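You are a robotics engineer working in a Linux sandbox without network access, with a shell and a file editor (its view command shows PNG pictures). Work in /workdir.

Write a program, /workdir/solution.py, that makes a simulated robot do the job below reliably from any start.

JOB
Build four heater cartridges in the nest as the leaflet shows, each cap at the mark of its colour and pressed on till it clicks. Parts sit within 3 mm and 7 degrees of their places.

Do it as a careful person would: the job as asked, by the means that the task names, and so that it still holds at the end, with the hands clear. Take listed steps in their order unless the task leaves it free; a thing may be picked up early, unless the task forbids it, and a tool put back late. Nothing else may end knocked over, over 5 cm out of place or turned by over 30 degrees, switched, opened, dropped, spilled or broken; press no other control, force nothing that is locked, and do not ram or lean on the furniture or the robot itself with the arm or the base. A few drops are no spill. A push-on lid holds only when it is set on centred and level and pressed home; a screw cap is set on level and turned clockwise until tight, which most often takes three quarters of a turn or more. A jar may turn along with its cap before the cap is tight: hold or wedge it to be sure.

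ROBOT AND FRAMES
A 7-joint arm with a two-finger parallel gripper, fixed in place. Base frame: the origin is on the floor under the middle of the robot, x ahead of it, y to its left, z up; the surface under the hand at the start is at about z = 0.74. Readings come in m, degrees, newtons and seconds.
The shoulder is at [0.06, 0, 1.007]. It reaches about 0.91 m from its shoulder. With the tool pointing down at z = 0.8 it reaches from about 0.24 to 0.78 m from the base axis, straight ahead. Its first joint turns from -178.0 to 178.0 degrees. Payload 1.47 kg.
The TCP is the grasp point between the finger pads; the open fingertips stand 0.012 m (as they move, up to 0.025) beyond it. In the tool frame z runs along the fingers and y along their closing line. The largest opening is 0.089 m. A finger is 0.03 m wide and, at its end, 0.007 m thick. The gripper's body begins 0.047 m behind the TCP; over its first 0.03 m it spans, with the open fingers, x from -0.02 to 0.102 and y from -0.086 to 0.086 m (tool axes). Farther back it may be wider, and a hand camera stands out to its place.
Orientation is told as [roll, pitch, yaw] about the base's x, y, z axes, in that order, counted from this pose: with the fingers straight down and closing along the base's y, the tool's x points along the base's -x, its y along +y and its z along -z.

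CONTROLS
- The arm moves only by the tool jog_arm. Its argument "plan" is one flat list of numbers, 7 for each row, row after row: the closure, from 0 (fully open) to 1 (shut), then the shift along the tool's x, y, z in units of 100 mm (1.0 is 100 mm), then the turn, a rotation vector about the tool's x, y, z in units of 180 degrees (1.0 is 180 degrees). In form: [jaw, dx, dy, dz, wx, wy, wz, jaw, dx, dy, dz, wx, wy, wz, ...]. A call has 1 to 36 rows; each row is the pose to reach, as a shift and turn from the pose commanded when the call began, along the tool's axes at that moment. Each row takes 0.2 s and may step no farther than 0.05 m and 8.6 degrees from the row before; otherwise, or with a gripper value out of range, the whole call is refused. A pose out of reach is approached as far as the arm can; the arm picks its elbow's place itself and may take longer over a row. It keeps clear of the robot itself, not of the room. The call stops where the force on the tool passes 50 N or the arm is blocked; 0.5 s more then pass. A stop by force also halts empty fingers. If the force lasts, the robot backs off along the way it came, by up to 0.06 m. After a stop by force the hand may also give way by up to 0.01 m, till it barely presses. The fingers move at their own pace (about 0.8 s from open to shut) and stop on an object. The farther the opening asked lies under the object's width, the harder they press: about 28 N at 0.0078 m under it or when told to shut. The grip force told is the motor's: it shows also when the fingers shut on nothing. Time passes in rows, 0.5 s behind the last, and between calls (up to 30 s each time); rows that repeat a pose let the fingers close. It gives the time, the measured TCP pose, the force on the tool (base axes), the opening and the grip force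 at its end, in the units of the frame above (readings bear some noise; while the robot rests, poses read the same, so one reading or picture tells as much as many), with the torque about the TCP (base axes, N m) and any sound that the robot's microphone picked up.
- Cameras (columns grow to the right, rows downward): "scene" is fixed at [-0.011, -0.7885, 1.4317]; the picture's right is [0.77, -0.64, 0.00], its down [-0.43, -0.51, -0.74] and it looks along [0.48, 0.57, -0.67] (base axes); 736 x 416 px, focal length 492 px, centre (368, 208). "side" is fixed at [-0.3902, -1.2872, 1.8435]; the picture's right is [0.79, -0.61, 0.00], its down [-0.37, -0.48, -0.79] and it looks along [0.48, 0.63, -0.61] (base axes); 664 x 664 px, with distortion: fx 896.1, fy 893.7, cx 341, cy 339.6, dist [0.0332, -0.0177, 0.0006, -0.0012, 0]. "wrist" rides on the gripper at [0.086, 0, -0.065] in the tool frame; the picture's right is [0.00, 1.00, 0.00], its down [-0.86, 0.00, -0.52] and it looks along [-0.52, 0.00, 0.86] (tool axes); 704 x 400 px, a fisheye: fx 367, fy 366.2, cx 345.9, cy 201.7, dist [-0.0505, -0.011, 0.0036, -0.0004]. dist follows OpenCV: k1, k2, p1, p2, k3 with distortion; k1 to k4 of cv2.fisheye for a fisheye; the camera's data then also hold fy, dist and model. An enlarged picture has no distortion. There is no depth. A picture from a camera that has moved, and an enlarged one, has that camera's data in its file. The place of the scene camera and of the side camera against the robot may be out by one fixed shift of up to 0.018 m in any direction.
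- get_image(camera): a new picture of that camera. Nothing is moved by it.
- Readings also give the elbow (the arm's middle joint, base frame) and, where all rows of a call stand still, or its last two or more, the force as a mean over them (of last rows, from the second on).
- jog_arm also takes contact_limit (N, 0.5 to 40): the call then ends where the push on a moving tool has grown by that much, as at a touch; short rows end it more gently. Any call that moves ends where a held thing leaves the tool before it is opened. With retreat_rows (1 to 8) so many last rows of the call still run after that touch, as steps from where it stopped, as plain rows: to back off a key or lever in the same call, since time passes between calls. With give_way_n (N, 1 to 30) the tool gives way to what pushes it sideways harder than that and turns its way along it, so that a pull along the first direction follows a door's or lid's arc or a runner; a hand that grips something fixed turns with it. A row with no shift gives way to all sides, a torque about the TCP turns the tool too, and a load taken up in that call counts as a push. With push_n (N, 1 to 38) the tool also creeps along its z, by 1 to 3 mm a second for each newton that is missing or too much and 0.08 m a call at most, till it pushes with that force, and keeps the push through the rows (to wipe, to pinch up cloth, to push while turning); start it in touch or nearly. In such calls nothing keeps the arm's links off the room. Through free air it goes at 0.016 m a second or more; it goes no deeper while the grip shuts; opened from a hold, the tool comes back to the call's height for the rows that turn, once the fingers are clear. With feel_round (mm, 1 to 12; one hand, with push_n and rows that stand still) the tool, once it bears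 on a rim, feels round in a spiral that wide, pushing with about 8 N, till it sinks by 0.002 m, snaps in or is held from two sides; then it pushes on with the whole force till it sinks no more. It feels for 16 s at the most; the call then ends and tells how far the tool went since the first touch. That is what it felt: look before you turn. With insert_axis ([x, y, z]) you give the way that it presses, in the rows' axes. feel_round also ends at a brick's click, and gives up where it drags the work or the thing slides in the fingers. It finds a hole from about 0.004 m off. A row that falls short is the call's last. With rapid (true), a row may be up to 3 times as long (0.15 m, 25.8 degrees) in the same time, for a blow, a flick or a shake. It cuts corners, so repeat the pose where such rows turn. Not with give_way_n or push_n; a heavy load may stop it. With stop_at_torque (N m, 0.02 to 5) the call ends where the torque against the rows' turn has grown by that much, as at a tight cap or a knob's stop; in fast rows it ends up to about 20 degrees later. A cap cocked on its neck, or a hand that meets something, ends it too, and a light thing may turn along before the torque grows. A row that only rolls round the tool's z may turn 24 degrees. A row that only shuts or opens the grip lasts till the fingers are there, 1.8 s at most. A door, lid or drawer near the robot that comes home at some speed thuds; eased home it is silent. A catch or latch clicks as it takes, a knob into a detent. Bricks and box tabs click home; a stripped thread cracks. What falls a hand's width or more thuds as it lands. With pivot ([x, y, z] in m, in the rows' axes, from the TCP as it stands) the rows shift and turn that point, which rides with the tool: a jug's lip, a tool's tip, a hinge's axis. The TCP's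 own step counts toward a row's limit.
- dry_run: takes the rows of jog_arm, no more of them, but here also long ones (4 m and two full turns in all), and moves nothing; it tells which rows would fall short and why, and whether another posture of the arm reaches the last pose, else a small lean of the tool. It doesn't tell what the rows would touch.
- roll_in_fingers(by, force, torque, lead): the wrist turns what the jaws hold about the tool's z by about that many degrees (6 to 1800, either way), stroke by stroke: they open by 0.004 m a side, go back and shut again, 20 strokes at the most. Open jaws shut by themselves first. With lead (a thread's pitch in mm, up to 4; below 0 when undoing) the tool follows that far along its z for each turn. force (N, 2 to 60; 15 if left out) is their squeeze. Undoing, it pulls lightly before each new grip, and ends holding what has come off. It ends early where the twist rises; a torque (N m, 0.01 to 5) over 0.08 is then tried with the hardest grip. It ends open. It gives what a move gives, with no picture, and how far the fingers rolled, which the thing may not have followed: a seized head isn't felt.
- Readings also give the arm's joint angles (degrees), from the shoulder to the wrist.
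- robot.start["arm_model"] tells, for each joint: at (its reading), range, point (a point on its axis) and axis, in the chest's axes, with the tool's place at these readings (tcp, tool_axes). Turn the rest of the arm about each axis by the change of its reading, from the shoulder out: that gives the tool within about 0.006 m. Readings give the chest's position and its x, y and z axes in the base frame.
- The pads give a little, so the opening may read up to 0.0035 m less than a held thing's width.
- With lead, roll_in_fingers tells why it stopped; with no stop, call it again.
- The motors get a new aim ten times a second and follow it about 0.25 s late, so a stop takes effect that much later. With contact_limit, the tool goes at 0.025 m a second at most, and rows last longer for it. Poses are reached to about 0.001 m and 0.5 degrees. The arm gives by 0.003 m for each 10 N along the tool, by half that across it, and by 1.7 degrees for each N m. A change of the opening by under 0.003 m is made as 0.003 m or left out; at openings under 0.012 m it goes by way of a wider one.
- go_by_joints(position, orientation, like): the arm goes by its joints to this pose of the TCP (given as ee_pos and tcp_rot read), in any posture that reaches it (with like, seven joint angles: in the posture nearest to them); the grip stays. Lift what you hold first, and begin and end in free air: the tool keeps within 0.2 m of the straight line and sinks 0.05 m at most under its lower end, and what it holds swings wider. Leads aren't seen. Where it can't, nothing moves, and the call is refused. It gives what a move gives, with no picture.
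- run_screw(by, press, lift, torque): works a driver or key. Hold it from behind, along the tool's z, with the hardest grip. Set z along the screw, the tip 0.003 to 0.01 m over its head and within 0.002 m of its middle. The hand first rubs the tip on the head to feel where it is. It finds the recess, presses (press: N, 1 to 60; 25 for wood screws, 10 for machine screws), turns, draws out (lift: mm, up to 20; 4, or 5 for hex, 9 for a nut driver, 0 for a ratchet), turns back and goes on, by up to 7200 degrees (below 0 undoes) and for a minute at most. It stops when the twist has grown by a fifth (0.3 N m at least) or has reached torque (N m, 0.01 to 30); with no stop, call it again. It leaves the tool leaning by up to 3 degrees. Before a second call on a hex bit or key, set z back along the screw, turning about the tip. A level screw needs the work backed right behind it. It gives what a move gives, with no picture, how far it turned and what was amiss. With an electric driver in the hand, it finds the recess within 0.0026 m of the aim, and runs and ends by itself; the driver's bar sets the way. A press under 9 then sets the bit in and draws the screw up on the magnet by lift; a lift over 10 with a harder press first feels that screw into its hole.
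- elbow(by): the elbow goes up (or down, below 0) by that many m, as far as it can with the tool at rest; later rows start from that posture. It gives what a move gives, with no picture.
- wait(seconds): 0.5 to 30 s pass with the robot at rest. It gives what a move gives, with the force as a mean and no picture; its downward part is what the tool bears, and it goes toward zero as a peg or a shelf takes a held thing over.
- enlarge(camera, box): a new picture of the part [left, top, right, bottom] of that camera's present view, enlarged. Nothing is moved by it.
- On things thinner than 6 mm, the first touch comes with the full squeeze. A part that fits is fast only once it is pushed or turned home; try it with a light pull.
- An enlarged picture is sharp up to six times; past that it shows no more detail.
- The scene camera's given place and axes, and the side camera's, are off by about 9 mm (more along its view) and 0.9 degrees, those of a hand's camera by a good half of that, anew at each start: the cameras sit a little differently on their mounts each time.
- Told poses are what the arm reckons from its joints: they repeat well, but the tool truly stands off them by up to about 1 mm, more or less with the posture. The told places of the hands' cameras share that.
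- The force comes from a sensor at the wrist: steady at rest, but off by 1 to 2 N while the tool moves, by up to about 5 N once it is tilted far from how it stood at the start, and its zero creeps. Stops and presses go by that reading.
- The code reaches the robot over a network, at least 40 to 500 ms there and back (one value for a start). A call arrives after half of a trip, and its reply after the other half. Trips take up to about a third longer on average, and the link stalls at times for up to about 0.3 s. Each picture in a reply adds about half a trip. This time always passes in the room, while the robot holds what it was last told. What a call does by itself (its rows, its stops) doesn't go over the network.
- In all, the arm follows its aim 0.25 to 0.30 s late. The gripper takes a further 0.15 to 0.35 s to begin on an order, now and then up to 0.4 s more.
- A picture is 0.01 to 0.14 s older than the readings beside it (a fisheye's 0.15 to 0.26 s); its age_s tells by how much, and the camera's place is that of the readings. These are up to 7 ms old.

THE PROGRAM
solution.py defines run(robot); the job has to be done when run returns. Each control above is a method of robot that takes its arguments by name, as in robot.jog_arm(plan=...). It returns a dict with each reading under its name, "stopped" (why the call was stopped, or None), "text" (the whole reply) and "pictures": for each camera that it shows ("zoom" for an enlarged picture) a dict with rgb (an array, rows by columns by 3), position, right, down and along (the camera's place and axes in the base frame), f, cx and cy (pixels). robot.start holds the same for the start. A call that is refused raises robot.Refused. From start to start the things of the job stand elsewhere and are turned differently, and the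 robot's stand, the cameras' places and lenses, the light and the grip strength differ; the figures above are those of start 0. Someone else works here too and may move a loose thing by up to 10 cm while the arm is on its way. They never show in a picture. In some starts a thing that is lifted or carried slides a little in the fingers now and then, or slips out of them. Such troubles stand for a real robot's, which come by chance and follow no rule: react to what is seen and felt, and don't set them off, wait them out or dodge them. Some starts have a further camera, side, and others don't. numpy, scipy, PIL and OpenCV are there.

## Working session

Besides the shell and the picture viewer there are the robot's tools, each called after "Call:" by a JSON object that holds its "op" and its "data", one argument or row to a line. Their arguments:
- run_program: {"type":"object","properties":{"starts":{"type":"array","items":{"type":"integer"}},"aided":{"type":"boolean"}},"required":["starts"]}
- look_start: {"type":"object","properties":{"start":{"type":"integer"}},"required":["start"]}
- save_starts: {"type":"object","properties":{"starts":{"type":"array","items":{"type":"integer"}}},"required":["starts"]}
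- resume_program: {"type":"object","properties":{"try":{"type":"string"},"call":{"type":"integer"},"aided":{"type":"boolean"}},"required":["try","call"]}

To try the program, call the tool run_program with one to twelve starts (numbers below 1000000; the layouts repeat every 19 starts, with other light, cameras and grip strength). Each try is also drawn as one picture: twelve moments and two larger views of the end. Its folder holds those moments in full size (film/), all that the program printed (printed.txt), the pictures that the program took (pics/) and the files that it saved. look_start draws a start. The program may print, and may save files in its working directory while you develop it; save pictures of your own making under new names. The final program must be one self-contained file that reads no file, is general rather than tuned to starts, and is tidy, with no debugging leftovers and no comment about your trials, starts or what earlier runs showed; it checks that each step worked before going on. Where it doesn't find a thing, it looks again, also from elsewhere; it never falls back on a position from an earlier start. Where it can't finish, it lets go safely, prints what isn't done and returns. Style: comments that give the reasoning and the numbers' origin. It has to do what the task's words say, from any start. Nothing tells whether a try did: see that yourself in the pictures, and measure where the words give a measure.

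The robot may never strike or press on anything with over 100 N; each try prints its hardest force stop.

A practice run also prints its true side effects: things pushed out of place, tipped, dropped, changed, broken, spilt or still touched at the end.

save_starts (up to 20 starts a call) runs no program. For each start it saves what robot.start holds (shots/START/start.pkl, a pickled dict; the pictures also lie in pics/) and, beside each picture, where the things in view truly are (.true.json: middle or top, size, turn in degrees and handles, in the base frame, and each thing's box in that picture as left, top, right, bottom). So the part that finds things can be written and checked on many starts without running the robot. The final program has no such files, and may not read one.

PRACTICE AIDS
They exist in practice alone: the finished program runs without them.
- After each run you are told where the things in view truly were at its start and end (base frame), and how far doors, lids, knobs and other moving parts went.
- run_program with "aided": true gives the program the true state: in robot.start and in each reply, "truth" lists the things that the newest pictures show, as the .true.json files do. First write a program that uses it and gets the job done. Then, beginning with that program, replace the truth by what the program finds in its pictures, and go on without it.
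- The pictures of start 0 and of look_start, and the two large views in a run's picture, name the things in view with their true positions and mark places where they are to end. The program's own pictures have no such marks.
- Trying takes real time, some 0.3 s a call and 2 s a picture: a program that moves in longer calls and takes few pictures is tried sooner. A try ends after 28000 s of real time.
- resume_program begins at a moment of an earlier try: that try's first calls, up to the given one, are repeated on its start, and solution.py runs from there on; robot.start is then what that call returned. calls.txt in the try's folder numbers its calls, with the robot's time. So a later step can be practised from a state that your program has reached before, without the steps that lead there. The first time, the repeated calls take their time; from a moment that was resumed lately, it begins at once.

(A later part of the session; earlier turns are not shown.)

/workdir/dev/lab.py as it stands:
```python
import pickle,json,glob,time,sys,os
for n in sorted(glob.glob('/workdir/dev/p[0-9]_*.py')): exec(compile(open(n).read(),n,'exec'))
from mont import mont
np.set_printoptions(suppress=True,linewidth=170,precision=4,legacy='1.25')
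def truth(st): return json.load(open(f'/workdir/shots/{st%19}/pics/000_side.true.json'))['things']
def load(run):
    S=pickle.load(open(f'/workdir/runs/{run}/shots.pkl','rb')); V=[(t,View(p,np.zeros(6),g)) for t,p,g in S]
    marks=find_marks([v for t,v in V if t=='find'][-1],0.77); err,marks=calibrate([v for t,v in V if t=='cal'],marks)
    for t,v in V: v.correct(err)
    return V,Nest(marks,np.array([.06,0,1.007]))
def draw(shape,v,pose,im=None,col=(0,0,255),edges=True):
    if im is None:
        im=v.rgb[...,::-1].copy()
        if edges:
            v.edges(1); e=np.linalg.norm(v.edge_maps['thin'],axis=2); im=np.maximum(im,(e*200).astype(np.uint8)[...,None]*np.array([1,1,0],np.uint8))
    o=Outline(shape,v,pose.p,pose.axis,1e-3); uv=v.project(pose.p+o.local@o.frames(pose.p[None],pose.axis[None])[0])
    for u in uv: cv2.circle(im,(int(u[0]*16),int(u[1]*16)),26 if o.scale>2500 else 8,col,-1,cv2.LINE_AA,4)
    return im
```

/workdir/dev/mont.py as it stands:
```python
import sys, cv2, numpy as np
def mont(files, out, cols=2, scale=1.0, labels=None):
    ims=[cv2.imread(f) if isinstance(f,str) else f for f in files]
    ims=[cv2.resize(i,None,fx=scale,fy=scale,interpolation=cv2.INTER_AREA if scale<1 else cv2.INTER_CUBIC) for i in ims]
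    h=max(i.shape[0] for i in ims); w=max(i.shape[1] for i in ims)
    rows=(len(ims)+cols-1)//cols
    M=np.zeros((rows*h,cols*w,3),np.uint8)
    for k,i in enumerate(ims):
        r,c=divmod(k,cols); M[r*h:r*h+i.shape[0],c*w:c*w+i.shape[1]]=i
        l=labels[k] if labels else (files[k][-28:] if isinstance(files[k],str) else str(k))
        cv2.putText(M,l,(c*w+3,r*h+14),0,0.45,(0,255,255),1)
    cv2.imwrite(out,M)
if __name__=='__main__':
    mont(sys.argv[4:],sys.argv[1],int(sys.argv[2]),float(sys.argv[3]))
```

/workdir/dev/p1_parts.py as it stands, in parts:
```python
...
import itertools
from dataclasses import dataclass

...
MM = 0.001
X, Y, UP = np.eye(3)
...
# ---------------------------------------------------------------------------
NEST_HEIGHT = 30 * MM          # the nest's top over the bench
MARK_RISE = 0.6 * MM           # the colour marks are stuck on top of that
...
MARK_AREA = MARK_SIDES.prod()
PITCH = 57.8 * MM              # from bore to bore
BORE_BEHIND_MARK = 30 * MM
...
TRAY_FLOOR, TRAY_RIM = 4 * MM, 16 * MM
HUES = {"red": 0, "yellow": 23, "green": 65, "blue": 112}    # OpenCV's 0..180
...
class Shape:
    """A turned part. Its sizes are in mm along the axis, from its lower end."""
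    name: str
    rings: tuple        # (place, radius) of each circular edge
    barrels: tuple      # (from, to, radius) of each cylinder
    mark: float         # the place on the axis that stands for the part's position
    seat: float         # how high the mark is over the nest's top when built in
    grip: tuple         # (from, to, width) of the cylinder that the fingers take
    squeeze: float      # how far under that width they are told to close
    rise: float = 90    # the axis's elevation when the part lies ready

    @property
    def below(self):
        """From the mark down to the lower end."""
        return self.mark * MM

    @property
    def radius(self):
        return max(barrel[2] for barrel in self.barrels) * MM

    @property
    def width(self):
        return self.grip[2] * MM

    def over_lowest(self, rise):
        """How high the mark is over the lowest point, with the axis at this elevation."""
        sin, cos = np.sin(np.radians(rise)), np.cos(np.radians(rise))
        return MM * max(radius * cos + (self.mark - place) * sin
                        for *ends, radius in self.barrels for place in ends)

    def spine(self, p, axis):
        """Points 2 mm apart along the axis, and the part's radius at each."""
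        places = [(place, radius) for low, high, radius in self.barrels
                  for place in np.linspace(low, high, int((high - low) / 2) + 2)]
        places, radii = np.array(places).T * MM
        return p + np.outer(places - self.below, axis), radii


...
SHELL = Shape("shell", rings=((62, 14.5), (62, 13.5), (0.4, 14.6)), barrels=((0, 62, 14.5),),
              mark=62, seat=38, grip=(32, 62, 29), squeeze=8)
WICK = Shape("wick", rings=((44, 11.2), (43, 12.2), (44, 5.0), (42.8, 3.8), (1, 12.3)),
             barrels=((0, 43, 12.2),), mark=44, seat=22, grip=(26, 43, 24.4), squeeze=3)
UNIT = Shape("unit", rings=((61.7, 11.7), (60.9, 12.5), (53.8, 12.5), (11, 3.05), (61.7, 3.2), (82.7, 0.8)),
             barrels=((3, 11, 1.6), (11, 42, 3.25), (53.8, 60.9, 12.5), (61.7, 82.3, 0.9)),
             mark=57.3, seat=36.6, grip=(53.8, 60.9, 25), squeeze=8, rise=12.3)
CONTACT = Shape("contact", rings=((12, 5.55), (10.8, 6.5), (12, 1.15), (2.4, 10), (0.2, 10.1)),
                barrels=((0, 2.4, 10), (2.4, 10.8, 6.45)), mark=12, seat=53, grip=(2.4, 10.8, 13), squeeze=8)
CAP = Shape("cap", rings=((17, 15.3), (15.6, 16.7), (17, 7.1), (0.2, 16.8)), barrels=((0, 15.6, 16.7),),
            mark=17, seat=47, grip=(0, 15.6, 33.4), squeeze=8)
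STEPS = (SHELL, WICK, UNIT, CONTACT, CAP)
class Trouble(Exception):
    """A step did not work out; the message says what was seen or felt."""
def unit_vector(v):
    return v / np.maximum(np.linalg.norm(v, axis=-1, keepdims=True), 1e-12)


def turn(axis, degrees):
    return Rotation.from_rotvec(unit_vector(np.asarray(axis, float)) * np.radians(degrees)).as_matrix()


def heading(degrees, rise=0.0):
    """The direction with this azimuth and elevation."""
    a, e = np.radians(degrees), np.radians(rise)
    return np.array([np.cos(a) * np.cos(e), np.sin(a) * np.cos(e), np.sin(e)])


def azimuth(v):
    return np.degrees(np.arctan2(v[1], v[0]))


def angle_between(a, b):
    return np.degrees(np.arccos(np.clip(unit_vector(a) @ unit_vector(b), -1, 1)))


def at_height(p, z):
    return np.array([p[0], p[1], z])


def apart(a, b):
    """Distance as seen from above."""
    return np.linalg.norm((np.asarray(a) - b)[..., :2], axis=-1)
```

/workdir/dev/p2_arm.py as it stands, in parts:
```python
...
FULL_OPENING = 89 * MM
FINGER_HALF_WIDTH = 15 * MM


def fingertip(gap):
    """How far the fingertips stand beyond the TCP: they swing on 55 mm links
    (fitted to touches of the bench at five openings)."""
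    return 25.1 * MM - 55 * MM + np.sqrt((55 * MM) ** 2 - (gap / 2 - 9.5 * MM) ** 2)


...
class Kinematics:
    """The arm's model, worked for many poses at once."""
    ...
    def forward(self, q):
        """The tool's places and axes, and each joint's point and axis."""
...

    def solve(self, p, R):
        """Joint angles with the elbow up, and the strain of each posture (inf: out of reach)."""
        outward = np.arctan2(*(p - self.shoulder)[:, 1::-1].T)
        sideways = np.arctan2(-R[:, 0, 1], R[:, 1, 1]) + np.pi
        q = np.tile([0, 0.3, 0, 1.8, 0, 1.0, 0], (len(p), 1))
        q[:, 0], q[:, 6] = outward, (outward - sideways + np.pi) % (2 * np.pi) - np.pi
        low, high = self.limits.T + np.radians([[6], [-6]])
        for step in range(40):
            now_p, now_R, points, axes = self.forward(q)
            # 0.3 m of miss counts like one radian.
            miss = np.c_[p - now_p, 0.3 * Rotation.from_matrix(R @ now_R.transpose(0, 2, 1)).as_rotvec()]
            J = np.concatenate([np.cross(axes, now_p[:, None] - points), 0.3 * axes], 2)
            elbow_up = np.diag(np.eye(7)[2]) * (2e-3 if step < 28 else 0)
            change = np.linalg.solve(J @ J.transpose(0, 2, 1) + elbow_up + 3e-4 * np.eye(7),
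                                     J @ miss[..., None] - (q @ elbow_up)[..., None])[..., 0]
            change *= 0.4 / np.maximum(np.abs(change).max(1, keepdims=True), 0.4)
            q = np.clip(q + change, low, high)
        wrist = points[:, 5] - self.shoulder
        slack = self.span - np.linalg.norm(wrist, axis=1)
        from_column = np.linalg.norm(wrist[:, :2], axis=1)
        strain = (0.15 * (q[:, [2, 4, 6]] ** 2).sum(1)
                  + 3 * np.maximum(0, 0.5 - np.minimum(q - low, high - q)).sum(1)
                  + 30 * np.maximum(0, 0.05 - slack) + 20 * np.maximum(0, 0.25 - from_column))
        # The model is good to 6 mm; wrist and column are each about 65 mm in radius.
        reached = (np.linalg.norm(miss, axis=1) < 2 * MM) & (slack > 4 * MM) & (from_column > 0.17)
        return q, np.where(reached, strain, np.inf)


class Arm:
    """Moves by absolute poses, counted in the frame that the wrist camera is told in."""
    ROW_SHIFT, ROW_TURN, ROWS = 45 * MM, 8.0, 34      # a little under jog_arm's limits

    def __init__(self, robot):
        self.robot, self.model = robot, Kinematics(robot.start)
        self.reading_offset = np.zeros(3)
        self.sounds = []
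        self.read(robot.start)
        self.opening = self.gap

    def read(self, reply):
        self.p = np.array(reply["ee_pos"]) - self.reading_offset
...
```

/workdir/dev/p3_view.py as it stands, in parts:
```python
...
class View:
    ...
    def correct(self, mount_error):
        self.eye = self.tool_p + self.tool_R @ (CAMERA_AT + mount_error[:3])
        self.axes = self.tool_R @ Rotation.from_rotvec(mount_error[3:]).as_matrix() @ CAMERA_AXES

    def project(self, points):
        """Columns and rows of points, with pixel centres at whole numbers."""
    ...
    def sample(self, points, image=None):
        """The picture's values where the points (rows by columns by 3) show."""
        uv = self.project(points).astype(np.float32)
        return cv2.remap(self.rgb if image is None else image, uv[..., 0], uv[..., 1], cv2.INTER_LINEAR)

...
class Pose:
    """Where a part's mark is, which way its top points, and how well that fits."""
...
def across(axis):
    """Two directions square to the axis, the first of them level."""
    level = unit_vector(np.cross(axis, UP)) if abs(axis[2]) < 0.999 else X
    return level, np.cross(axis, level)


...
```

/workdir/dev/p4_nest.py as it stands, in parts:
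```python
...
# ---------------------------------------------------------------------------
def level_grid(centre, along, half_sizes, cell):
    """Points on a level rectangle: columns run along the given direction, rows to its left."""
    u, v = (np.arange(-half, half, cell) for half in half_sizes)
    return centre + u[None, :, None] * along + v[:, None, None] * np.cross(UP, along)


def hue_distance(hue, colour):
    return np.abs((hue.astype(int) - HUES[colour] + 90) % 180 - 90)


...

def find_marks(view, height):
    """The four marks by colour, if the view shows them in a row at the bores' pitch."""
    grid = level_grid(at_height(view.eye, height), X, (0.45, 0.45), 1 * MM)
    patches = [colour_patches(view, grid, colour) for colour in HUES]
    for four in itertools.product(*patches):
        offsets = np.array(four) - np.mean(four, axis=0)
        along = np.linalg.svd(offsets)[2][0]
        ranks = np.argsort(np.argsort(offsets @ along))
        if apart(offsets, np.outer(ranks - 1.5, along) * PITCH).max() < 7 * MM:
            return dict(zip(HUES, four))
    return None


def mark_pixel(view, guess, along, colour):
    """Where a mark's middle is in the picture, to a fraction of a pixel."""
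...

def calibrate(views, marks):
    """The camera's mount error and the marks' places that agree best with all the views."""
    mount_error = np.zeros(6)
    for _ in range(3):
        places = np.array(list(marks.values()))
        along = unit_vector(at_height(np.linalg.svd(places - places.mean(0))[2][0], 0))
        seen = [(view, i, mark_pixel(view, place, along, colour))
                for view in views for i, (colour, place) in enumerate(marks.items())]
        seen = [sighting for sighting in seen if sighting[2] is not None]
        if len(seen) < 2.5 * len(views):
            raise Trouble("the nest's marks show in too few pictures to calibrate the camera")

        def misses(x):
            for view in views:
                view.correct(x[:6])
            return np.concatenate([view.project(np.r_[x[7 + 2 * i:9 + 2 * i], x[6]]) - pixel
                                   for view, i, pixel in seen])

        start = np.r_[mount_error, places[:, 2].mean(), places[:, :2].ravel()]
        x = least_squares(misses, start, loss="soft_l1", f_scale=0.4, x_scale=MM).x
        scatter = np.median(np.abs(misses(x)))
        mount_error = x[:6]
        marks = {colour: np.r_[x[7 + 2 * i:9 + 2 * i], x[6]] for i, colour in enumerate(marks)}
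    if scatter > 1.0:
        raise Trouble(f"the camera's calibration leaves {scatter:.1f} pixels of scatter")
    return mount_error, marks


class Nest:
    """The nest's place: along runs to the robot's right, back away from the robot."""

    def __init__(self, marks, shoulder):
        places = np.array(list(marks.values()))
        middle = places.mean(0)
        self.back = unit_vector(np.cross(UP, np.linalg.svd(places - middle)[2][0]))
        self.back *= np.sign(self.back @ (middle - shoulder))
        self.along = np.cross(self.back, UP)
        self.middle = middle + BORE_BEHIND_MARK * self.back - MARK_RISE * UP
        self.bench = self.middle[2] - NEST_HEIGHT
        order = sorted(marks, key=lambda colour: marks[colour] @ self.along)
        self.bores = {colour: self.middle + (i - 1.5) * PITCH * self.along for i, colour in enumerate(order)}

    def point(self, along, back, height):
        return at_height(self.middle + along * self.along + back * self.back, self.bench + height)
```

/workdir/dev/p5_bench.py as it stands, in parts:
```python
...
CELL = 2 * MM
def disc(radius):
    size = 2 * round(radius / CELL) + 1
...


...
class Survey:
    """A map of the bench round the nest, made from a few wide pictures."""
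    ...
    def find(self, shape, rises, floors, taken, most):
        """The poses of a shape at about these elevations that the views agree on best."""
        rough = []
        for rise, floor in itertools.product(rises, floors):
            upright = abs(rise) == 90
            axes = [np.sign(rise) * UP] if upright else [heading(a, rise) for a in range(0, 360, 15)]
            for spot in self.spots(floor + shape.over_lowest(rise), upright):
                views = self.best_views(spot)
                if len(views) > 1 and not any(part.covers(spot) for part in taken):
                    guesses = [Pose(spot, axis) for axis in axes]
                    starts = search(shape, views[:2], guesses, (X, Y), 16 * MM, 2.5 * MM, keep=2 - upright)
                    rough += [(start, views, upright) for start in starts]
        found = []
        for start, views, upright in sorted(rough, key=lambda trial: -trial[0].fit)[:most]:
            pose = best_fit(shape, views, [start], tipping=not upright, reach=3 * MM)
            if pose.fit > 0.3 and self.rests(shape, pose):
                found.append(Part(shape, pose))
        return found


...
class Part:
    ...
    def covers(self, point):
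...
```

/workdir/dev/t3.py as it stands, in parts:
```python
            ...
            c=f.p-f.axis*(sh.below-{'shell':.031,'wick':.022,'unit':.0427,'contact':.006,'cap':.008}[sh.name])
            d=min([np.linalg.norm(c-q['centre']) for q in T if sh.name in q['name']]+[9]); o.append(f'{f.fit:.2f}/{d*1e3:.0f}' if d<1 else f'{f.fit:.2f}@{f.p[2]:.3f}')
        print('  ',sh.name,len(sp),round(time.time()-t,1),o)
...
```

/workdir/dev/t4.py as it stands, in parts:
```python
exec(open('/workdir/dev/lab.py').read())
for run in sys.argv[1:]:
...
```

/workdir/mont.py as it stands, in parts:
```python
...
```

```bash
cd /workdir && python3 - <<'E'
s=open('dev/p1_parts.py').read()
s=s.replace('PITCH = 57.8 * MM  ','PITCH = 58 * MM    ')
s=s.replace("    grip: tuple         # (from, to, width) of the cylinder that the fingers take\n","    grip: tuple         # the place that the fingers take, how far they reach past it, its width\n")
s=s.replace('grip=(32, 62, 29)','grip=(53, 9, 29)').replace('grip=(26, 43, 24.4)','grip=(37, 8, 24.4)').replace('grip=(53.8, 60.9, 25)','grip=(57.3, 9, 25)').replace('grip=(2.4, 10.8, 13)','grip=(8.5, 3.7, 13)').replace('grip=(0, 15.6, 33.4)','grip=(10.5, 6.5, 33.4)')
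s=s.replace('''    @property
    def width(self):
        return self.grip[2] * MM

''','')
open('dev/p1_parts.py','w').write(s)

s=open('dev/p2_arm.py').read()
a=s.index('    def solve('); b=s.index('class Arm:')
s=s[:a]+'''    def solve(self, p, R):
        """For each pose the easiest joint angles with the elbow up, their strain
        (inf: out of reach) and the wrist's place."""
        postures = [self.descend(p, R, wrist_bend) for wrist_bend in (1.0, -0.8)]
        q, strain, wrist = (np.array(values) for values in zip(*postures))
        easier = np.argmin(strain, axis=0), np.arange(len(p))
        return q[easier], strain[easier], wrist[easier]

    def descend(self, p, R, wrist_bend):
        """Damped least squares from the posture that faces each pose."""
        outward = np.arctan2(*(p - self.shoulder)[:, 1::-1].T)
        facing = np.arctan2(-R[:, 0, 1], R[:, 1, 1]) + np.pi
        q = np.tile([0, 0.3, 0, 1.8, 0, wrist_bend, 0], (len(p), 1))
        q[:, 0], q[:, 6] = outward, ((outward - facing + np.pi) % (2 * np.pi) - np.pi) * (wrist_bend > 0)
        low, high = self.limits.T + np.radians([[6], [-6]])
        for step in range(36):
            now_p, now_R, points, axes = self.forward(q)
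            # 0.3 m of miss counts like one radian.
            miss = np.c_[p - now_p, 0.3 * Rotation.from_matrix(R @ now_R.transpose(0, 2, 1)).as_rotvec()]
            J = np.concatenate([np.cross(axes, now_p[:, None] - points), 0.3 * axes], 2)
            elbow_up = np.diag(np.eye(7)[2]) * (2e-3 if step < 28 else 0)
            change = np.linalg.solve(J @ J.transpose(0, 2, 1) + elbow_up + 3e-4 * np.eye(7),
                                     J @ miss[..., None] - (q @ elbow_up)[..., None])[..., 0]
            change *= 0.4 / np.maximum(np.abs(change).max(1, keepdims=True), 0.4)
            q = np.clip(q + change, low, high)
        wrist = points[:, 5]
        slack = self.span - np.linalg.norm(wrist - self.shoulder, axis=1)
        from_column = apart(wrist, self.shoulder)
        strain = (0.12 * (q[:, [2, 4, 6]] ** 2).sum(1) + 0.5 * (q[:, 5] < 0)
                  + 3 * np.maximum(0, 0.4 - np.minimum(q - low, high - q)).sum(1)
                  + 30 * np.maximum(0, 0.05 - slack) + 20 * np.maximum(0, 0.25 - from_column))
        # The model is good to 6 mm; wrist and column are each about 65 mm in radius.
        reached = (np.linalg.norm(miss, axis=1) < 2 * MM) & (slack > 4 * MM) & (from_column > 0.18)
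        return q, np.where(reached, strain, np.inf), wrist


class Arm:
    """Moves by absolute poses, counted in the frame that the wrist camera is told in."""
    ROW_SHIFT, ROW_TURN, ROWS = 45 * MM, 8.0, 32      # a little under jog_arm's limits

    def __init__(self, robot):
        self.robot, self.model = robot, Kinematics(robot.start)
        self.reading_offset = np.zeros(3)
        self.sounds = []
        self.read(robot.start)
        self.opening = self.gap

    def read(self, reply):
        self.p = np.array(reply["ee_pos"]) - self.reading_offset
        self.R = Rotation.from_euler("xyz", reply["tcp_rot"], degrees=True).as_matrix() @ FINGERS_DOWN
        self.joints = np.radians(reply["joint angles"])
        self.force = np.array(reply.get("mean force", reply["force"]))
        self.gap, self.grip_force = reply["finger_gap"], reply["grasp_force"]
        if reply.get("heard"):
            self.sounds.append(str(reply["heard"]))
        return reply["stopped"]

    def agree_with(self, view):
        """The TCP reading and the camera's told place differ by up to 1 mm; aiming goes by the camera."""
        self.reading_offset += self.p - view.tool_p
        self.p, self.R = view.tool_p, view.tool_R

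    def rows(self, poses):
        jaw = np.clip(1 - self.opening / FULL_OPENING, 0, 1)
        return [float(x) for p, R in poses for x in
                (jaw, *((p - self.p) @ self.R / 0.1), *(Rotation.from_matrix(self.R.T @ R).as_rotvec() / np.pi))]

    def line(self, p, R, start):
        """Poses one row apart on the straight way from start to a pose."""
        from_p, from_R = start
        twist = Rotation.from_matrix(from_R.T @ R).as_rotvec()
        count = 1 + int(max(np.linalg.norm(p - from_p) / self.ROW_SHIFT,
                            np.degrees(np.linalg.norm(twist)) / self.ROW_TURN))
        return [(from_p + t * (p - from_p), from_R @ Rotation.from_rotvec(t * twist).as_matrix())
                for t in np.arange(1, count + 1) / count]

    def follow(self, corners, **options):
        """Runs straight from pose to pose; gives the reason if the move was stopped."""
        poses = [(self.p, self.R)]
        for corner in corners:
            poses += self.line(*corner, start=poses[-1])
        for first in range(1, len(poses), self.ROWS):
            some = poses[first:first + self.ROWS]
            if len(self.line(*some[0], start=(self.p, self.R))) > 1:
                return "the arm fell short"
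            # The last row is repeated, so that the arm has settled for a picture.
            stopped = self.read(self.robot.jog_arm(plan=self.rows(some + some[-1:]), **options))
            if stopped:
                return stopped
        return None

    def move(self, p, R=None, **options):
        return self.follow([(p, self.R if R is None else R)], **options)

    def set_opening(self, opening):
        self.opening = opening
        self.read(self.robot.jog_arm(plan=self.rows([(self.p, self.R)] * 3)))

    def joint_path(self, q, count=14):
        """The tool's places and axes while the joints run evenly to these angles."""
        return self.model.forward(self.joints + np.linspace(0, 1, count)[1:, None] * (q - self.joints))[:2]

    def swing(self, p, R, q):
        """Goes through free air into the posture q. Rows alone would let the elbow wander off."""
        angles = Rotation.from_matrix(R @ FINGERS_DOWN).as_euler("xyz", degrees=True)
        try:
            return self.read(self.robot.go_by_joints(position=(p + self.reading_offset).tolist(),
                                                     orientation=angles.tolist(), like=np.degrees(q).tolist()))
        except self.robot.Refused:
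            # Straight across instead, turning as the joints would so that none runs into its stop.
            turns = self.joint_path(q)[1]
            return self.follow(zip(np.linspace(self.p, p, len(turns) + 1)[1:], [*turns[:-1], R]))
'''
s=s.replace('FINGER_HALF_WIDTH = 15 * MM\n','FINGER_HALF_WIDTH = 15 * MM\nFINGERS_DOWN = np.diag([-1.0, 1, -1])      # the tool\'s axes at roll, pitch and yaw 0\n')
open('dev/p2_arm.py','w').write(s)

s=open('dev/p4_nest.py').read()
a=s.index('def calibrate(')
s=s[:a]+'''def calibrate(views, nest):
    """The camera's mount error and the nest's place that agree best with the marks in all views."""
    mount_error = np.zeros(6)
    for _ in range(3):
        seen = [(view, colour, mark_pixel(view, place, nest.along, colour))
                for view in views for colour, place in nest.marks.items()]
        seen = [sighting for sighting in seen if sighting[2] is not None]
        if len(seen) < 24:
            raise Trouble("the nest's marks show in too few pictures to calibrate the camera")

        def misses(x):
            for view in views:
                view.correct(x[:6])
            marks = Nest(x[6:9], heading(np.degrees(x[9])), list(nest.marks)).marks
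            return np.concatenate([view.project(marks[colour]) - pixel for view, colour, pixel in seen])

        start = np.r_[mount_error, nest.middle, np.radians(azimuth(nest.back))]
        x = least_squares(misses, start, loss="soft_l1", f_scale=0.4, x_scale=MM).x
        scatter = np.median(np.abs(misses(x)))
        mount_error, nest = x[:6], Nest(x[6:9], heading(np.degrees(x[9])), list(nest.marks))
    if scatter > 1.0:
        raise Trouble(f"the camera's calibration leaves {scatter:.1f} pixels of scatter")
    return mount_error, nest
'''
a=s.index('def level_grid(')
s=s[:a]+'''class Nest:
    """The nest, from the middle of its row of bores: back leads away from the robot, along to the right."""

    def __init__(self, middle, back, colours):
        self.middle, self.back, self.along = middle, back, np.cross(back, UP)
        self.bench = middle[2] - NEST_HEIGHT
        self.bores = {colour: middle + (i - 1.5) * PITCH * self.along for i, colour in enumerate(colours)}
        self.marks = {colour: bore - BORE_BEHIND_MARK * back + MARK_RISE * UP
                      for colour, bore in self.bores.items()}

    def point(self, along, back, height):
        return at_height(self.middle + along * self.along + back * self.back, self.bench + height)


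'''+s[a:]
s=s.replace('''def find_marks(view, height):
    """The four marks by colour, if the view shows them in a row at the bores' pitch."""
    grid = level_grid(at_height(view.eye, height), X, (0.45, 0.45), 1 * MM)''','''def find_nest(view):
    """The nest, roughly, if the view shows the four marks in a row at the bores' pitch."""
    grid = level_grid(at_height(view.eye, BENCH + NEST_HEIGHT), X, (0.45, 0.45), 1 * MM)''')
s=s.replace('''        offsets = np.array(four) - np.mean(four, axis=0)
        along = np.linalg.svd(offsets)[2][0]
        ranks = np.argsort(np.argsort(offsets @ along))
        if apart(offsets, np.outer(ranks - 1.5, along) * PITCH).max() < 7 * MM:
            return dict(zip(HUES, four))
''','''        marks, middle = dict(zip(HUES, four)), np.mean(four, axis=0)
        back = unit_vector(np.cross(UP, np.linalg.svd(four - middle)[2][0]))
        back *= np.sign(back @ middle)
        colours = sorted(marks, key=lambda colour: marks[colour] @ np.cross(back, UP))
        nest = Nest(middle + BORE_BEHIND_MARK * back, back, colours)
        if all(apart(marks[colour], nest.marks[colour]) < 7 * MM for colour in marks):
            return nest
''')
open('dev/p4_nest.py','w').write(s)
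s=open('dev/p1_parts.py').read()
s=s.replace("NEST_HEIGHT = 30","BENCH = 0.74                   # as the task tells it; the calibration measures it anew\nNEST_HEIGHT = 30")
open('dev/p1_parts.py','w').write(s)
E
cat > dev/p6_plan.py <<'E'


# ---------------------------------------------------------------------------
# Choosing how to hold a part, and from where to take and to bring it
# ---------------------------------------------------------------------------
def hand_points(gap):
    """Points on the fingers, and on the rest of the hand, in the tool frame.

    The fingers thicken from their 7 mm ends; knuckles, housing and camera follow the task's figures.
    """
    tip = fingertip(gap)
    fingers = [(x, side * (gap / 2 + share * (7 * MM + back / 4)), tip - back)
               for x in np.linspace(-FINGER_HALF_WIDTH, FINGER_HALF_WIDTH, 7) for side in (-1, 1)
               for share, back in ((0, 0), (1, 0), (1, 0.012), (1, 0.025), (1, 0.04))]
    knuckles = 0.05 + 0.4 * gap
    slabs = (((-0.017, 0.017), gap / 2 + 0.03, tip - 0.055), ((-0.02, 0.02), knuckles, -0.045),
             ((0.02, 0.104), 0.045, -0.047), ((0.104, 0.104), 0.045, -0.085),
             *(((-0.04, 0.04), 0.052, z) for z in (-0.085, -0.11, -0.14)),
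             *(((-0.046, 0.046), 0.046, z) for z in (-0.17, -0.2, -0.24, -0.28)))
    body = [(x, y, z) for xs, half, z in slabs for x in np.linspace(*xs, 2 + int((xs[1] - xs[0]) / 0.02))
            for y in np.linspace(-half, half, 2 + int(half / 0.008))]
    return np.array(fingers), np.array(body)


class Room:
    """The survey's heights with the parts drawn in, to tell how crowded a pose of the hand is."""
    # (clearance, cost of having less): the fingers are set to a millimetre, the body is only known roughly.
    FINGER_MARGINS = ((2 * MM, np.inf), (4 * MM, 1.0), (6 * MM, 0.3))
    BODY_MARGINS = ((6 * MM, np.inf), (12 * MM, 1.0), (20 * MM, 0.4))

    def __init__(self, survey, parts):
        self.survey = survey
        tops = np.zeros_like(survey.heights)
        discs = [(point[2] + radius * np.linalg.norm(part.pose.axis[:2]), radius, *survey.cells(point))
                 for part in parts for point, radius in zip(*part.shape.spine(part.pose.p, part.pose.axis))]
        for top, radius, row, column in sorted(discs):
            cv2.circle(tops, (int(column), int(row)), round(radius / CELL), float(top), -1)
        self.heights = np.maximum(survey.heights, tops)
        self.ceiling = self.heights[~survey.tall].max()
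        self.grown = {margin: cv2.dilate(self.heights, disc(margin))
                      for margin, _ in self.FINGER_MARGINS + self.BODY_MARGINS}

    def crowding(self, points, margins):
        """A cost for each set of points (sets by points by 3)."""
        cells, cost = self.survey.cells(points), np.zeros(len(points))
        for margin, price in margins:
            # Heights are known better than outlines, so a little over half the margin does from above.
            cost[(points[..., 2] - 0.6 * margin < self.grown[margin][cells]).any(1)] += price
        return cost

    def hand_crowding(self, p, R, gap):
        return sum(self.crowding(p[:, None] + points @ R.transpose(0, 2, 1), margins)
                   for points, margins in zip(hand_points(gap), (self.FINGER_MARGINS, self.BODY_MARGINS)))

    def free_spots(self, shoulder, count=5):
        """Flat, empty places within easy reach, the roomiest first."""
        survey = self.survey
        flat = cv2.morphologyEx(self.heights, cv2.MORPH_GRADIENT, np.ones((3, 3))) < 1 * MM
        flat &= (survey.mat | survey.trays) & (self.heights < survey.nest.bench + 2 * TRAY_FLOOR)
        room = np.minimum(CELL * ndimage.distance_transform_edt(flat), 0.08)
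        room -= np.maximum(0, np.abs(apart(survey.grid, shoulder) - 0.48) - 0.06) / 3
        spots = []
        for _ in range(count):
            cell = np.unravel_index(np.argmax(room), room.shape)
            spots.append(at_height(survey.grid[cell], self.heights[cell]))
            room[apart(survey.grid, spots[-1]) < 0.07] -= 0.03
        return spots


@dataclass
class Hold:
    """A part's mark and axis in the tool frame, and the openings that go with that."""
    p: np.ndarray
    axis: np.ndarray
    width: float
    opening: float
    cost: float = 0.0

    def tool_poses(self, pose, step=15):
        """The tool's poses that have the part in this pose: all turns about its axis, fingers not upward."""
        frames = [np.column_stack([*across(axis), axis]) for axis in (pose.axis, self.axis)]
        R = frames[0] @ Rotation.from_euler("z", np.arange(0, 360, step), degrees=True).as_matrix() @ frames[1].T
        R = R[R[:, 2, 2] < 0.1]
        return pose.p - R @ self.p, R

    def tool_pose_near(self, pose, R):
        """The tool's pose that has the part in this pose, turned as little as can be from R."""
        now = R @ self.axis
        R = turn(np.cross(now, pose.axis) + 1e-12, angle_between(now, pose.axis)) @ R
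        return pose.p - R @ self.p, R


def rim_holds(shape, tilt):
    """Holds across the axis, with the part's top tilted from the wrist toward the camera.

    Less deep, off the fingers' middle or less wide open costs more, but fits a tighter spot.
    """
    place, depth, width = np.array(shape.grip) * MM
    axis = np.array([np.sin(np.radians(tilt)), 0, -np.cos(np.radians(tilt))])
    return [Hold(np.array([aside, 0, fingertip(width) - share * depth]) + (shape.below - place) * axis, axis, width,
                 (width if tilt == 0 else 2 * shape.radius) + play,
                 2 * (1 - share) + 0.06 * abs(aside) / MM + 0.4 * (play < 10 * MM))
            for share in (1, 0.75, 0.5) for aside in np.array([0, -4, 4, -8, 8]) * MM for play in (12 * MM, 6 * MM)]


def face_holds(side):
    """A unit pinched by the two faces of its 8.7 mm disc, clear above the square shank's 6.4 mm
    corners. It serves beside a wall and at full stretch, but only to lay the unit elsewhere."""
    return [Hold(np.array([aside, 0, fingertip(8.7 * MM) + 7.5 * MM]), side * Y, 8.7 * MM, 19 * MM,
                 0.8 + 0.06 * abs(aside) / MM) for aside in np.array([0, -6, 6]) * MM]


def way_out(R):
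    """Upward in the plane of the pads, so that the fingers slide off a part without pushing it."""
    return unit_vector(UP - R[2, 1] * R[:, 1])


def seated_pose(shape, bore):
    return Pose(bore + shape.seat * MM * UP, UP)


def release_height(shape, hold, R, bore):
    """How low the mark can be brought: to its seat, or till the fingers are 1.5 mm over the shell's rim."""
    rim = bore[2] + (SHELL.seat * MM if shape in (WICK, UNIT) else 0)
    fingers = (hand_points(hold.width)[0] - hold.p) @ R[2]
    return max(bore[2] + shape.seat * MM, rim + 1.5 * MM - fingers.min())


@dataclass
class Reach:
    """A pose of the tool with a hold, and what it costs in strain and crowding."""
    cost: float
    hold: Hold = None
    p: np.ndarray = None
    R: np.ndarray = None


class Planner:
    """Finds the cheapest way to get a part from where it lies into its bore."""
    DETOUR = 3.0        # the cost of laying a part down and taking it anew
    TILT_STEP = 10

    def __init__(self, model, room):
        self.model, self.room = model, room

    def strain(self, p, R):
        """Of the worse of the pose and the one above it from which it is approached."""
        above = np.maximum(self.room.ceiling + 0.06 - p[:, 2], 0.04)[:, None] * UP
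        _, strain, wrist = self.model.solve(np.r_[p, p + above], np.r_[R, R])
        # The wrist is about 60 mm in radius and must pass over things as high as the nest.
        strain[wrist[:, 2] < self.room.survey.nest.bench + 0.11] = np.inf
        return strain.reshape(2, -1).max(0)

    def cheapest(self, groups):
        """The best of each group of reaches, once the arm's strain is counted in."""
        groups = [[reach for reach in group if reach.cost < np.inf] for group in groups]
        reaches = [reach for group in groups for reach in group]
        if reaches:
            strains = self.strain(np.array([r.p for r in reaches]), np.array([r.R for r in reaches]))
            for reach, strain in zip(reaches, strains):
                reach.cost += strain
        return [min(group, key=lambda reach: reach.cost, default=Reach(np.inf)) for group in groups]

    def reaches(self, holds, pose):
        """For each turn of the tool about the part's axis, the hold of these that fits best."""
        table = []
        for hold in holds:
            p, R = hold.tool_poses(pose)
            costs = hold.cost + self.room.hand_crowding(p, R, hold.opening) + 0.8 * (1 + R[:, 2, 2])
            table.append([Reach(cost, hold, *tool) for cost, *tool in zip(costs, p, R)])
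        return [min(column, key=lambda reach: reach.cost) for column in zip(*table)]

    def insertions(self, shape, hold, bore):
        _, R = hold.tool_poses(seated_pose(shape, bore))
        if not len(R):
            return []
        lowest = Pose(at_height(bore, release_height(shape, hold, R[0], bore)), UP)
        return self.reaches([replace(hold, cost=0, opening=hold.width + 10 * MM)], lowest)

    def plan(self, part, bore):
        """How to take the part, and the reach that lays it down first if that is needed."""
        shape = part.shape
        if part.pose.axis[2] > 0.99:
            plain, = self.cheapest([self.reaches(rim_holds(shape, 0), part.pose)])
            if plain.cost < self.DETOUR:
                return plain, None
        families = [rim_holds(shape, tilt) for tilt in range(-180, 180, self.TILT_STEP)]
        if shape is UNIT:
            families += [face_holds(1), face_holds(-1)]
        picks = [pick for pick in self.cheapest(self.reaches(holds, part.pose) for holds in families)
                 if pick.cost < np.inf]
        if not picks:
            raise Trouble(f"there is no room or reach to take the {shape.name}")
        rim_picks = [pick for pick in picks if pick.hold.axis[1] == 0]
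        insertions = self.cheapest(self.insertions(shape, pick.hold, bore) for pick in rim_picks)
        options = [(pick.cost + insertion.cost, pick, None) for pick, insertion in zip(rim_picks, insertions)]
        if min((option[0] for option in options), default=np.inf) > self.DETOUR + 2:
            for pick in sorted(picks, key=lambda pick: pick.cost)[:3 if part.pose.axis[2] > -0.7 else None]:
                laying = self.laying(shape, pick.hold)
                options.append((pick.cost + laying.cost + self.DETOUR, pick, laying))
        cost, pick, laying = min(options, key=lambda option: option[0])
        if cost == np.inf:
            raise Trouble(f"no hold on the {shape.name} leads to its place")
        return pick, laying

    def laying(self, shape, hold):
        """The reach that lays a held part on a free spot, turned so that a good hold is then open."""
        rise = shape.rise % 90
        poses = [Pose(spot + shape.over_lowest(rise) * UP, heading(direction, rise))
                 for spot in self.room.free_spots(self.model.shoulder) for direction in range(0, 360, 30)]
        now = self.cheapest(self.reaches([replace(hold, cost=0)], Pose(pose.p + 2 * MM * UP, pose.axis))
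                            for pose in poses)
        then = self.cheapest(self.reaches(rim_holds(shape, 60)[::4], pose) for pose in poses)
        return min((replace(a, cost=a.cost + b.cost) for a, b in zip(now, then)), key=lambda reach: reach.cost)
E
sed -i 's/^from dataclasses import dataclass/from dataclasses import dataclass, replace/' dev/p1_parts.py
cat >> dev/p5_bench.py <<'E'


def cap_colour(view, pose):
    """By the hue of the cap's body, halfway between its hole and its edge as the camera sees it."""
    side = unit_vector(np.cross(pose.axis, view.eye - pose.p))
    points = np.array([[pose.p - depth * MM * pose.axis + aside * MM * side
                        for depth in (2, 4, 6) for aside in (-12, -11, -10, 10, 11, 12)]])
    colour = np.median(view.sample(points), axis=1, keepdims=True).astype(np.uint8)
    hue = cv2.cvtColor(colour, cv2.COLOR_RGB2HSV)[0, 0, 0]
    return min(HUES, key=lambda name: hue_distance(hue, name))
E
python3 - <<'E'
s=open('/workdir/dev/p5_bench.py').read()
s=s.replace('''                found.append(Part(shape, pose))
        return found
''','''                found.append(Part(shape, pose, cap_colour(views[0], pose) if shape is CAP else ""))
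        distinct = []
        for part in sorted(found, key=lambda part: -part.pose.fit):
            if not any(other.covers(part.pose.p) for other in distinct + taken):
                distinct.append(part)
        return distinct
''')
open('/workdir/dev/p5_bench.py','w').write(s)
s=open('/workdir/dev/lab.py').read()
a=s.index("    marks=find_marks"); b=s.index('def draw')
s=s[:a]+'''    nest=find_nest([v for t,v in V if t=='find'][-1]); err,nest=calibrate([v for t,v in V if t in('cal','survey')][:17],nest)
    for t,v in V: v.correct(err)
    return V,nest
'''+s[b:]
open('/workdir/dev/lab.py','w').write(s)
E
cat > dev/t5.py <<'E'
exec(open('/workdir/dev/lab.py').read())
for run in sys.argv[1:]:
    V,nest=load(run); st=int(run.split('start')[1]); S=Survey([v for t,v in V if t=='survey'][:9],nest); T=truth(st)
    model=Kinematics(pickle.load(open(f'/workdir/shots/{st%19}/start.pkl','rb'))); parts=[]
    for sh in (CAP,SHELL,WICK,CONTACT,UNIT):
        t=time.time(); F=S.find(sh,[sh.rise],[0.002],parts,20); o=[]; parts+=F[:4]
        for q in F[:7]:
            f=q.pose; c=f.p-f.axis*(sh.below-{'shell':.031,'wick':.022,'unit':.0427,'contact':.006,'cap':.008}[sh.name])
            d=min([np.linalg.norm(c-q['centre']) for q in T if sh.name in q['name']]+[9]); o.append(f'{f.fit:.2f}/{d*1e3:.0f}' if d<1 else f'{f.fit:.2f}@{f.p[2]:.3f}{q.colour}')
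        print('  ',sh.name,round(time.time()-t,1),o)
    bores=list(nest.bores.values())[::-1]; stacks=[Part(SHELL,seated_pose(SHELL,b)) for b in bores]; loose=[p for p in parts if p.shape not in (SHELL,WICK)]
    for k,u in enumerate([p for p in parts if p.shape is UNIT]):
        t=time.time(); loose.remove(u); room=Room(S,loose+stacks[:k]+stacks[k+1:]); pl=Planner(model,room)
        try:
            pick,lay=pl.plan(u,bores[k]); h=pick.hold; ins,=pl.cheapest([pl.insertions(UNIT,h,bores[k])])
            print('   r %.2f cost %.1f tilt %.0f'%(apart(u.pose.p,model.shoulder),pick.cost,np.degrees(np.arctan2(h.axis[0],-h.axis[2]))),'face' if h.axis[1] else '',(h.p*1e3).round(),round(h.opening*1e3),'lay %.1f'%lay.cost if lay else 'ins %.1f %s'%(ins.cost,np.degrees(model.solve(ins.p[None],ins.R[None])[0][0]).round()),round(time.time()-t,1))
        except Trouble as e: print('  ',e,apart(u.pose.p,model.shoulder))
        stacks.append(Part(UNIT,seated_pose(UNIT,bores[k])))
E
python3 dev/t5.py 010_start8 010_start10 010_start14 010_start15
```

```text
   cap 1.5 ['0.77@0.762blue', '0.76@0.761green', '0.76@0.762yellow', '0.71@0.761red', '0.43@0.767red', '0.37@0.764red', '0.33@0.766red']
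   shell 1.5 ['0.76/1', '0.71/3', '0.64/3', '0.57/1']
   wick 1.3 ['0.63/1']
   contact 1.1 ['0.65/1', '0.61/2', '0.59/1', '0.58/1']
   unit 7.6 ['0.57/2', '0.55/2', '0.54/0', '0.51/1', '0.33/79']
   r 0.30 cost 0.8 tilt 60  [ 4.  0. 18.] 37 ins 1.0 [-53.  30.  -0. 149. -53. -60.   0.] 1.1
   r 0.39 cost 0.3 tilt 70  [ 0.  0. 16.] 37 ins 1.6 [  6.  42.  -0.  98. -50.  96. 149.] 1.1
   r 0.82 cost 1.3 tilt -0 face [ 0.  0. 32.] 19 lay 0.9 1.7
   there is no room or reach to take the unit 0.8460427257690121
   cap 1.3 ['0.69@0.762blue', '0.68@0.759green', '0.65@0.761red', '0.58@0.762yellow']
   shell 1.3 ['0.63/2', '0.59/2', '0.51/3', '0.44/4', '0.32/78']
   wick 1.2 ['0.53/2', '0.53/2', '0.49/1', '0.37/1']
   contact 0.9 ['0.48/1', '0.45/2', '0.45/1', '0.43/2']
   unit 6.0 ['0.47/1', '0.47/2', '0.44/384', '0.41/2', '0.31/279']
   r 0.62 cost 0.5 tilt 80  [ 0.  0. 16.] 37 ins 1.5 [  -1.   56.   -0.   82.   60.  102. -143.] 1.1
   r 0.78 cost 0.9 tilt 180 face [ 0.  0. 32.] 19 lay 0.9 1.7
   r 0.55 cost 2.3 tilt 70  [ 0.  0. 21.] 37 ins 1.4 [ 61.  59.  -0.  68. -44. 110. 143.] 1.0
   r 0.75 cost 1.2 tilt 90  [ 0.  0. 16.] 37 ins 1.7 [ 72.  67.   0.  68. -58. 118. 143.] 1.1
   cap 1.4 ['0.77@0.760green', '0.73@0.760red', '0.73@0.760blue', '0.72@0.762yellow']
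   shell 1.4 ['0.77/2', '0.70/2', '0.68/3', '0.61/2']
   wick 1.4 ['0.73/2', '0.69/3', '0.66/2', '0.64/2']
   contact 1.2 ['0.62/1', '0.62/2', '0.61/2', '0.60/2']
   unit 6.7 ['0.53/2', '0.46/2', '0.40/2']
   r 0.34 cost 1.3 tilt -60  [-8.  0. 16.] 37 ins 0.6 [  8.  37.   0. 101.  54.  81.  39.] 1.1
   r 0.75 cost 0.8 tilt 100  [-4.  0. 18.] 37 lay 1.0 2.8
   r 0.74 cost 2.0 tilt -0 face [-6.  0. 32.] 19 lay 0.9 3.0
   cap 1.3 ['0.75@0.762green', '0.74@0.763red', '0.74@0.762yellow', '0.67@0.763blue']
   shell 1.3 ['0.73/1', '0.70/3', '0.69/2', '0.68/1', '0.34/394']
   wick 1.3 ['0.66/0', '0.61/3', '0.61/1', '0.60/0']
   contact 1.0 ['0.60/3', '0.60/3', '0.59/2', '0.56/2']
   unit 5.7 ['0.51/2', '0.50/2', '0.49/3', '0.48/2']
   r 0.38 cost 0.0 tilt 80  [ 0.  0. 16.] 37 ins 1.5 [  -5.   63.    0.   68.   59.  108. -139.] 1.1
   r 0.63 cost 1.0 tilt -70  [-8.  0. 16.] 37 ins 1.7 [ 16.  13.  -0. 146. 145.  52.  13.] 1.1
   r 0.48 cost 1.6 tilt -60  [-8.  0. 16.] 37 ins 0.8 [ 15.  14.  -0. 138. 101.  50.  33.] 1.1
   r 0.84 cost 2.4 tilt 130  [-8.  0. 16.] 37 lay 1.7 2.9
```

```bash
cd /workdir && cat > dev/t6.py <<'E'
exec(open('/workdir/dev/lab.py').read())
run=sys.argv[1]; V,nest=load(run); st=int(run.split('start')[1]); S=Survey([v for t,v in V if t=='survey'][:9],nest)
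model=Kinematics(pickle.load(open(f'/workdir/shots/{st%19}/start.pkl','rb'))); U=S.find(UNIT,[12.3],[.002],[],20)[:4]
u=max(U,key=lambda u:apart(u.pose.p,model.shoulder)); print(u.pose,azimuth(u.pose.axis)-azimuth(u.pose.p-model.shoulder),nest.bench)
pl=Planner(model,Room(S,[]))
for name,holds in [(t,rim_holds(UNIT,t)) for t in range(-180,180,10)]+[('f',face_holds(1)),('f',face_holds(-1))]:
    for r in pl.reaches(holds,u.pose):
        if r.cost<np.inf:
            q,s,w=model.solve(r.p[None],r.R[None]); out=unit_vector(at_height(u.pose.p-model.shoulder,0))
            lean=np.degrees(np.arcsin(r.R[:,2]@out))
            if lean>25: print(name,round(r.cost,1),round(lean),s.round(1),np.degrees(q[0]).round(),round((model.span-np.linalg.norm(w[0]-model.shoulder))*1e3),pl.strain(r.p[None],r.R[None]))
E
python3 dev/t6.py 010_start8
```

```text
Pose(p=array([ 0.7221, -0.5264,  0.7526]), axis=array([-0.3301,  0.9238,  0.1938]), fit=0.5062064528465271) 148.14080076858926 0.7397442530025267
-40 2.6 32 [inf] [-33.  87.  -5.  22. -27.  42.  54.] 0 [inf]
40 3.1 32 [inf] [ -33.   86.   -4.   22.  -28.   43. -126.] 0 [inf]
```

```bash
cd /workdir && cat >> dev/t6.py <<'E'
for tilt in (-30,-20):
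  for h in rim_holds(UNIT,tilt)[-10::2]:
    p,R=h.tool_poses(u.pose); i=np.argmin(np.abs(R[:,2,1])+R[:,2,2]); F,B=hand_points(h.opening)
    f=p[i]+F@R[i].T; b=p[i]+B@R[i].T; cb=b[:,2]-pl.room.grown[6*MM][S.cells(b)]
    print(tilt,(h.p*1e3).round(),R[i][:,2],round((f[:,2]-pl.room.grown[2*MM][S.cells(f)]).min()*1e3,1),round(cb.min()*1e3,1),B[np.argmin(cb)])
E
python3 dev/t6.py 010_start8
```

```text
Pose(p=array([ 0.7221, -0.5264,  0.7526]), axis=array([-0.3301,  0.9238,  0.1938]), fit=0.5062064528465271) 148.14080076858926 0.7397442530025267
-40 2.6 32 [inf] [-33.  87.  -5.  22. -27.  42.  54.] 0 [inf]
40 3.1 32 [inf] [ -33.   86.   -4.   22.  -28.   43. -126.] 0 [inf]
-30 [ 0.  0. 21.] [ 0.2532 -0.7088 -0.6584] -1.0 -68.3 [-0.046 -0.046 -0.24 ]
-30 [-4.  0. 21.] [ 0.2532 -0.7088 -0.6584] 2.0 -65.3 [-0.046 -0.046 -0.24 ]
-30 [ 4.  0. 21.] [ 0.2532 -0.7088 -0.6584] -4.0 -64.7 [-0.046 -0.046 -0.24 ]
-30 [-8.  0. 21.] [ 0.2532 -0.7088 -0.6584] 5.0 -62.2 [-0.046 -0.046 -0.24 ]
-30 [ 8.  0. 21.] [ 0.2532 -0.7088 -0.6584] -7.0 -74.3 [-0.046 -0.046 -0.24 ]
-20 [ 0.  0. 21.] [ 0.2879 -0.8057 -0.5177] -2.0 -89.9 [-0.046 -0.046 -0.24 ]
-20 [-4.  0. 21.] [ 0.2879 -0.8057 -0.5177] 1.4 -93.0 [-0.046 -0.046 -0.24 ]
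-20 [ 4.  0. 21.] [ 0.2879 -0.8057 -0.5177] -5.4 -93.3 [-0.046 -0.046 -0.24 ]
-20 [-8.  0. 21.] [ 0.2879 -0.8057 -0.5177] 4.9 -89.6 [-0.046 -0.046 -0.24 ]
-20 [ 8.  0. 21.] [ 0.2879 -0.8057 -0.5177] -8.8 -96.7 [-0.046 -0.046 -0.24 ]
```

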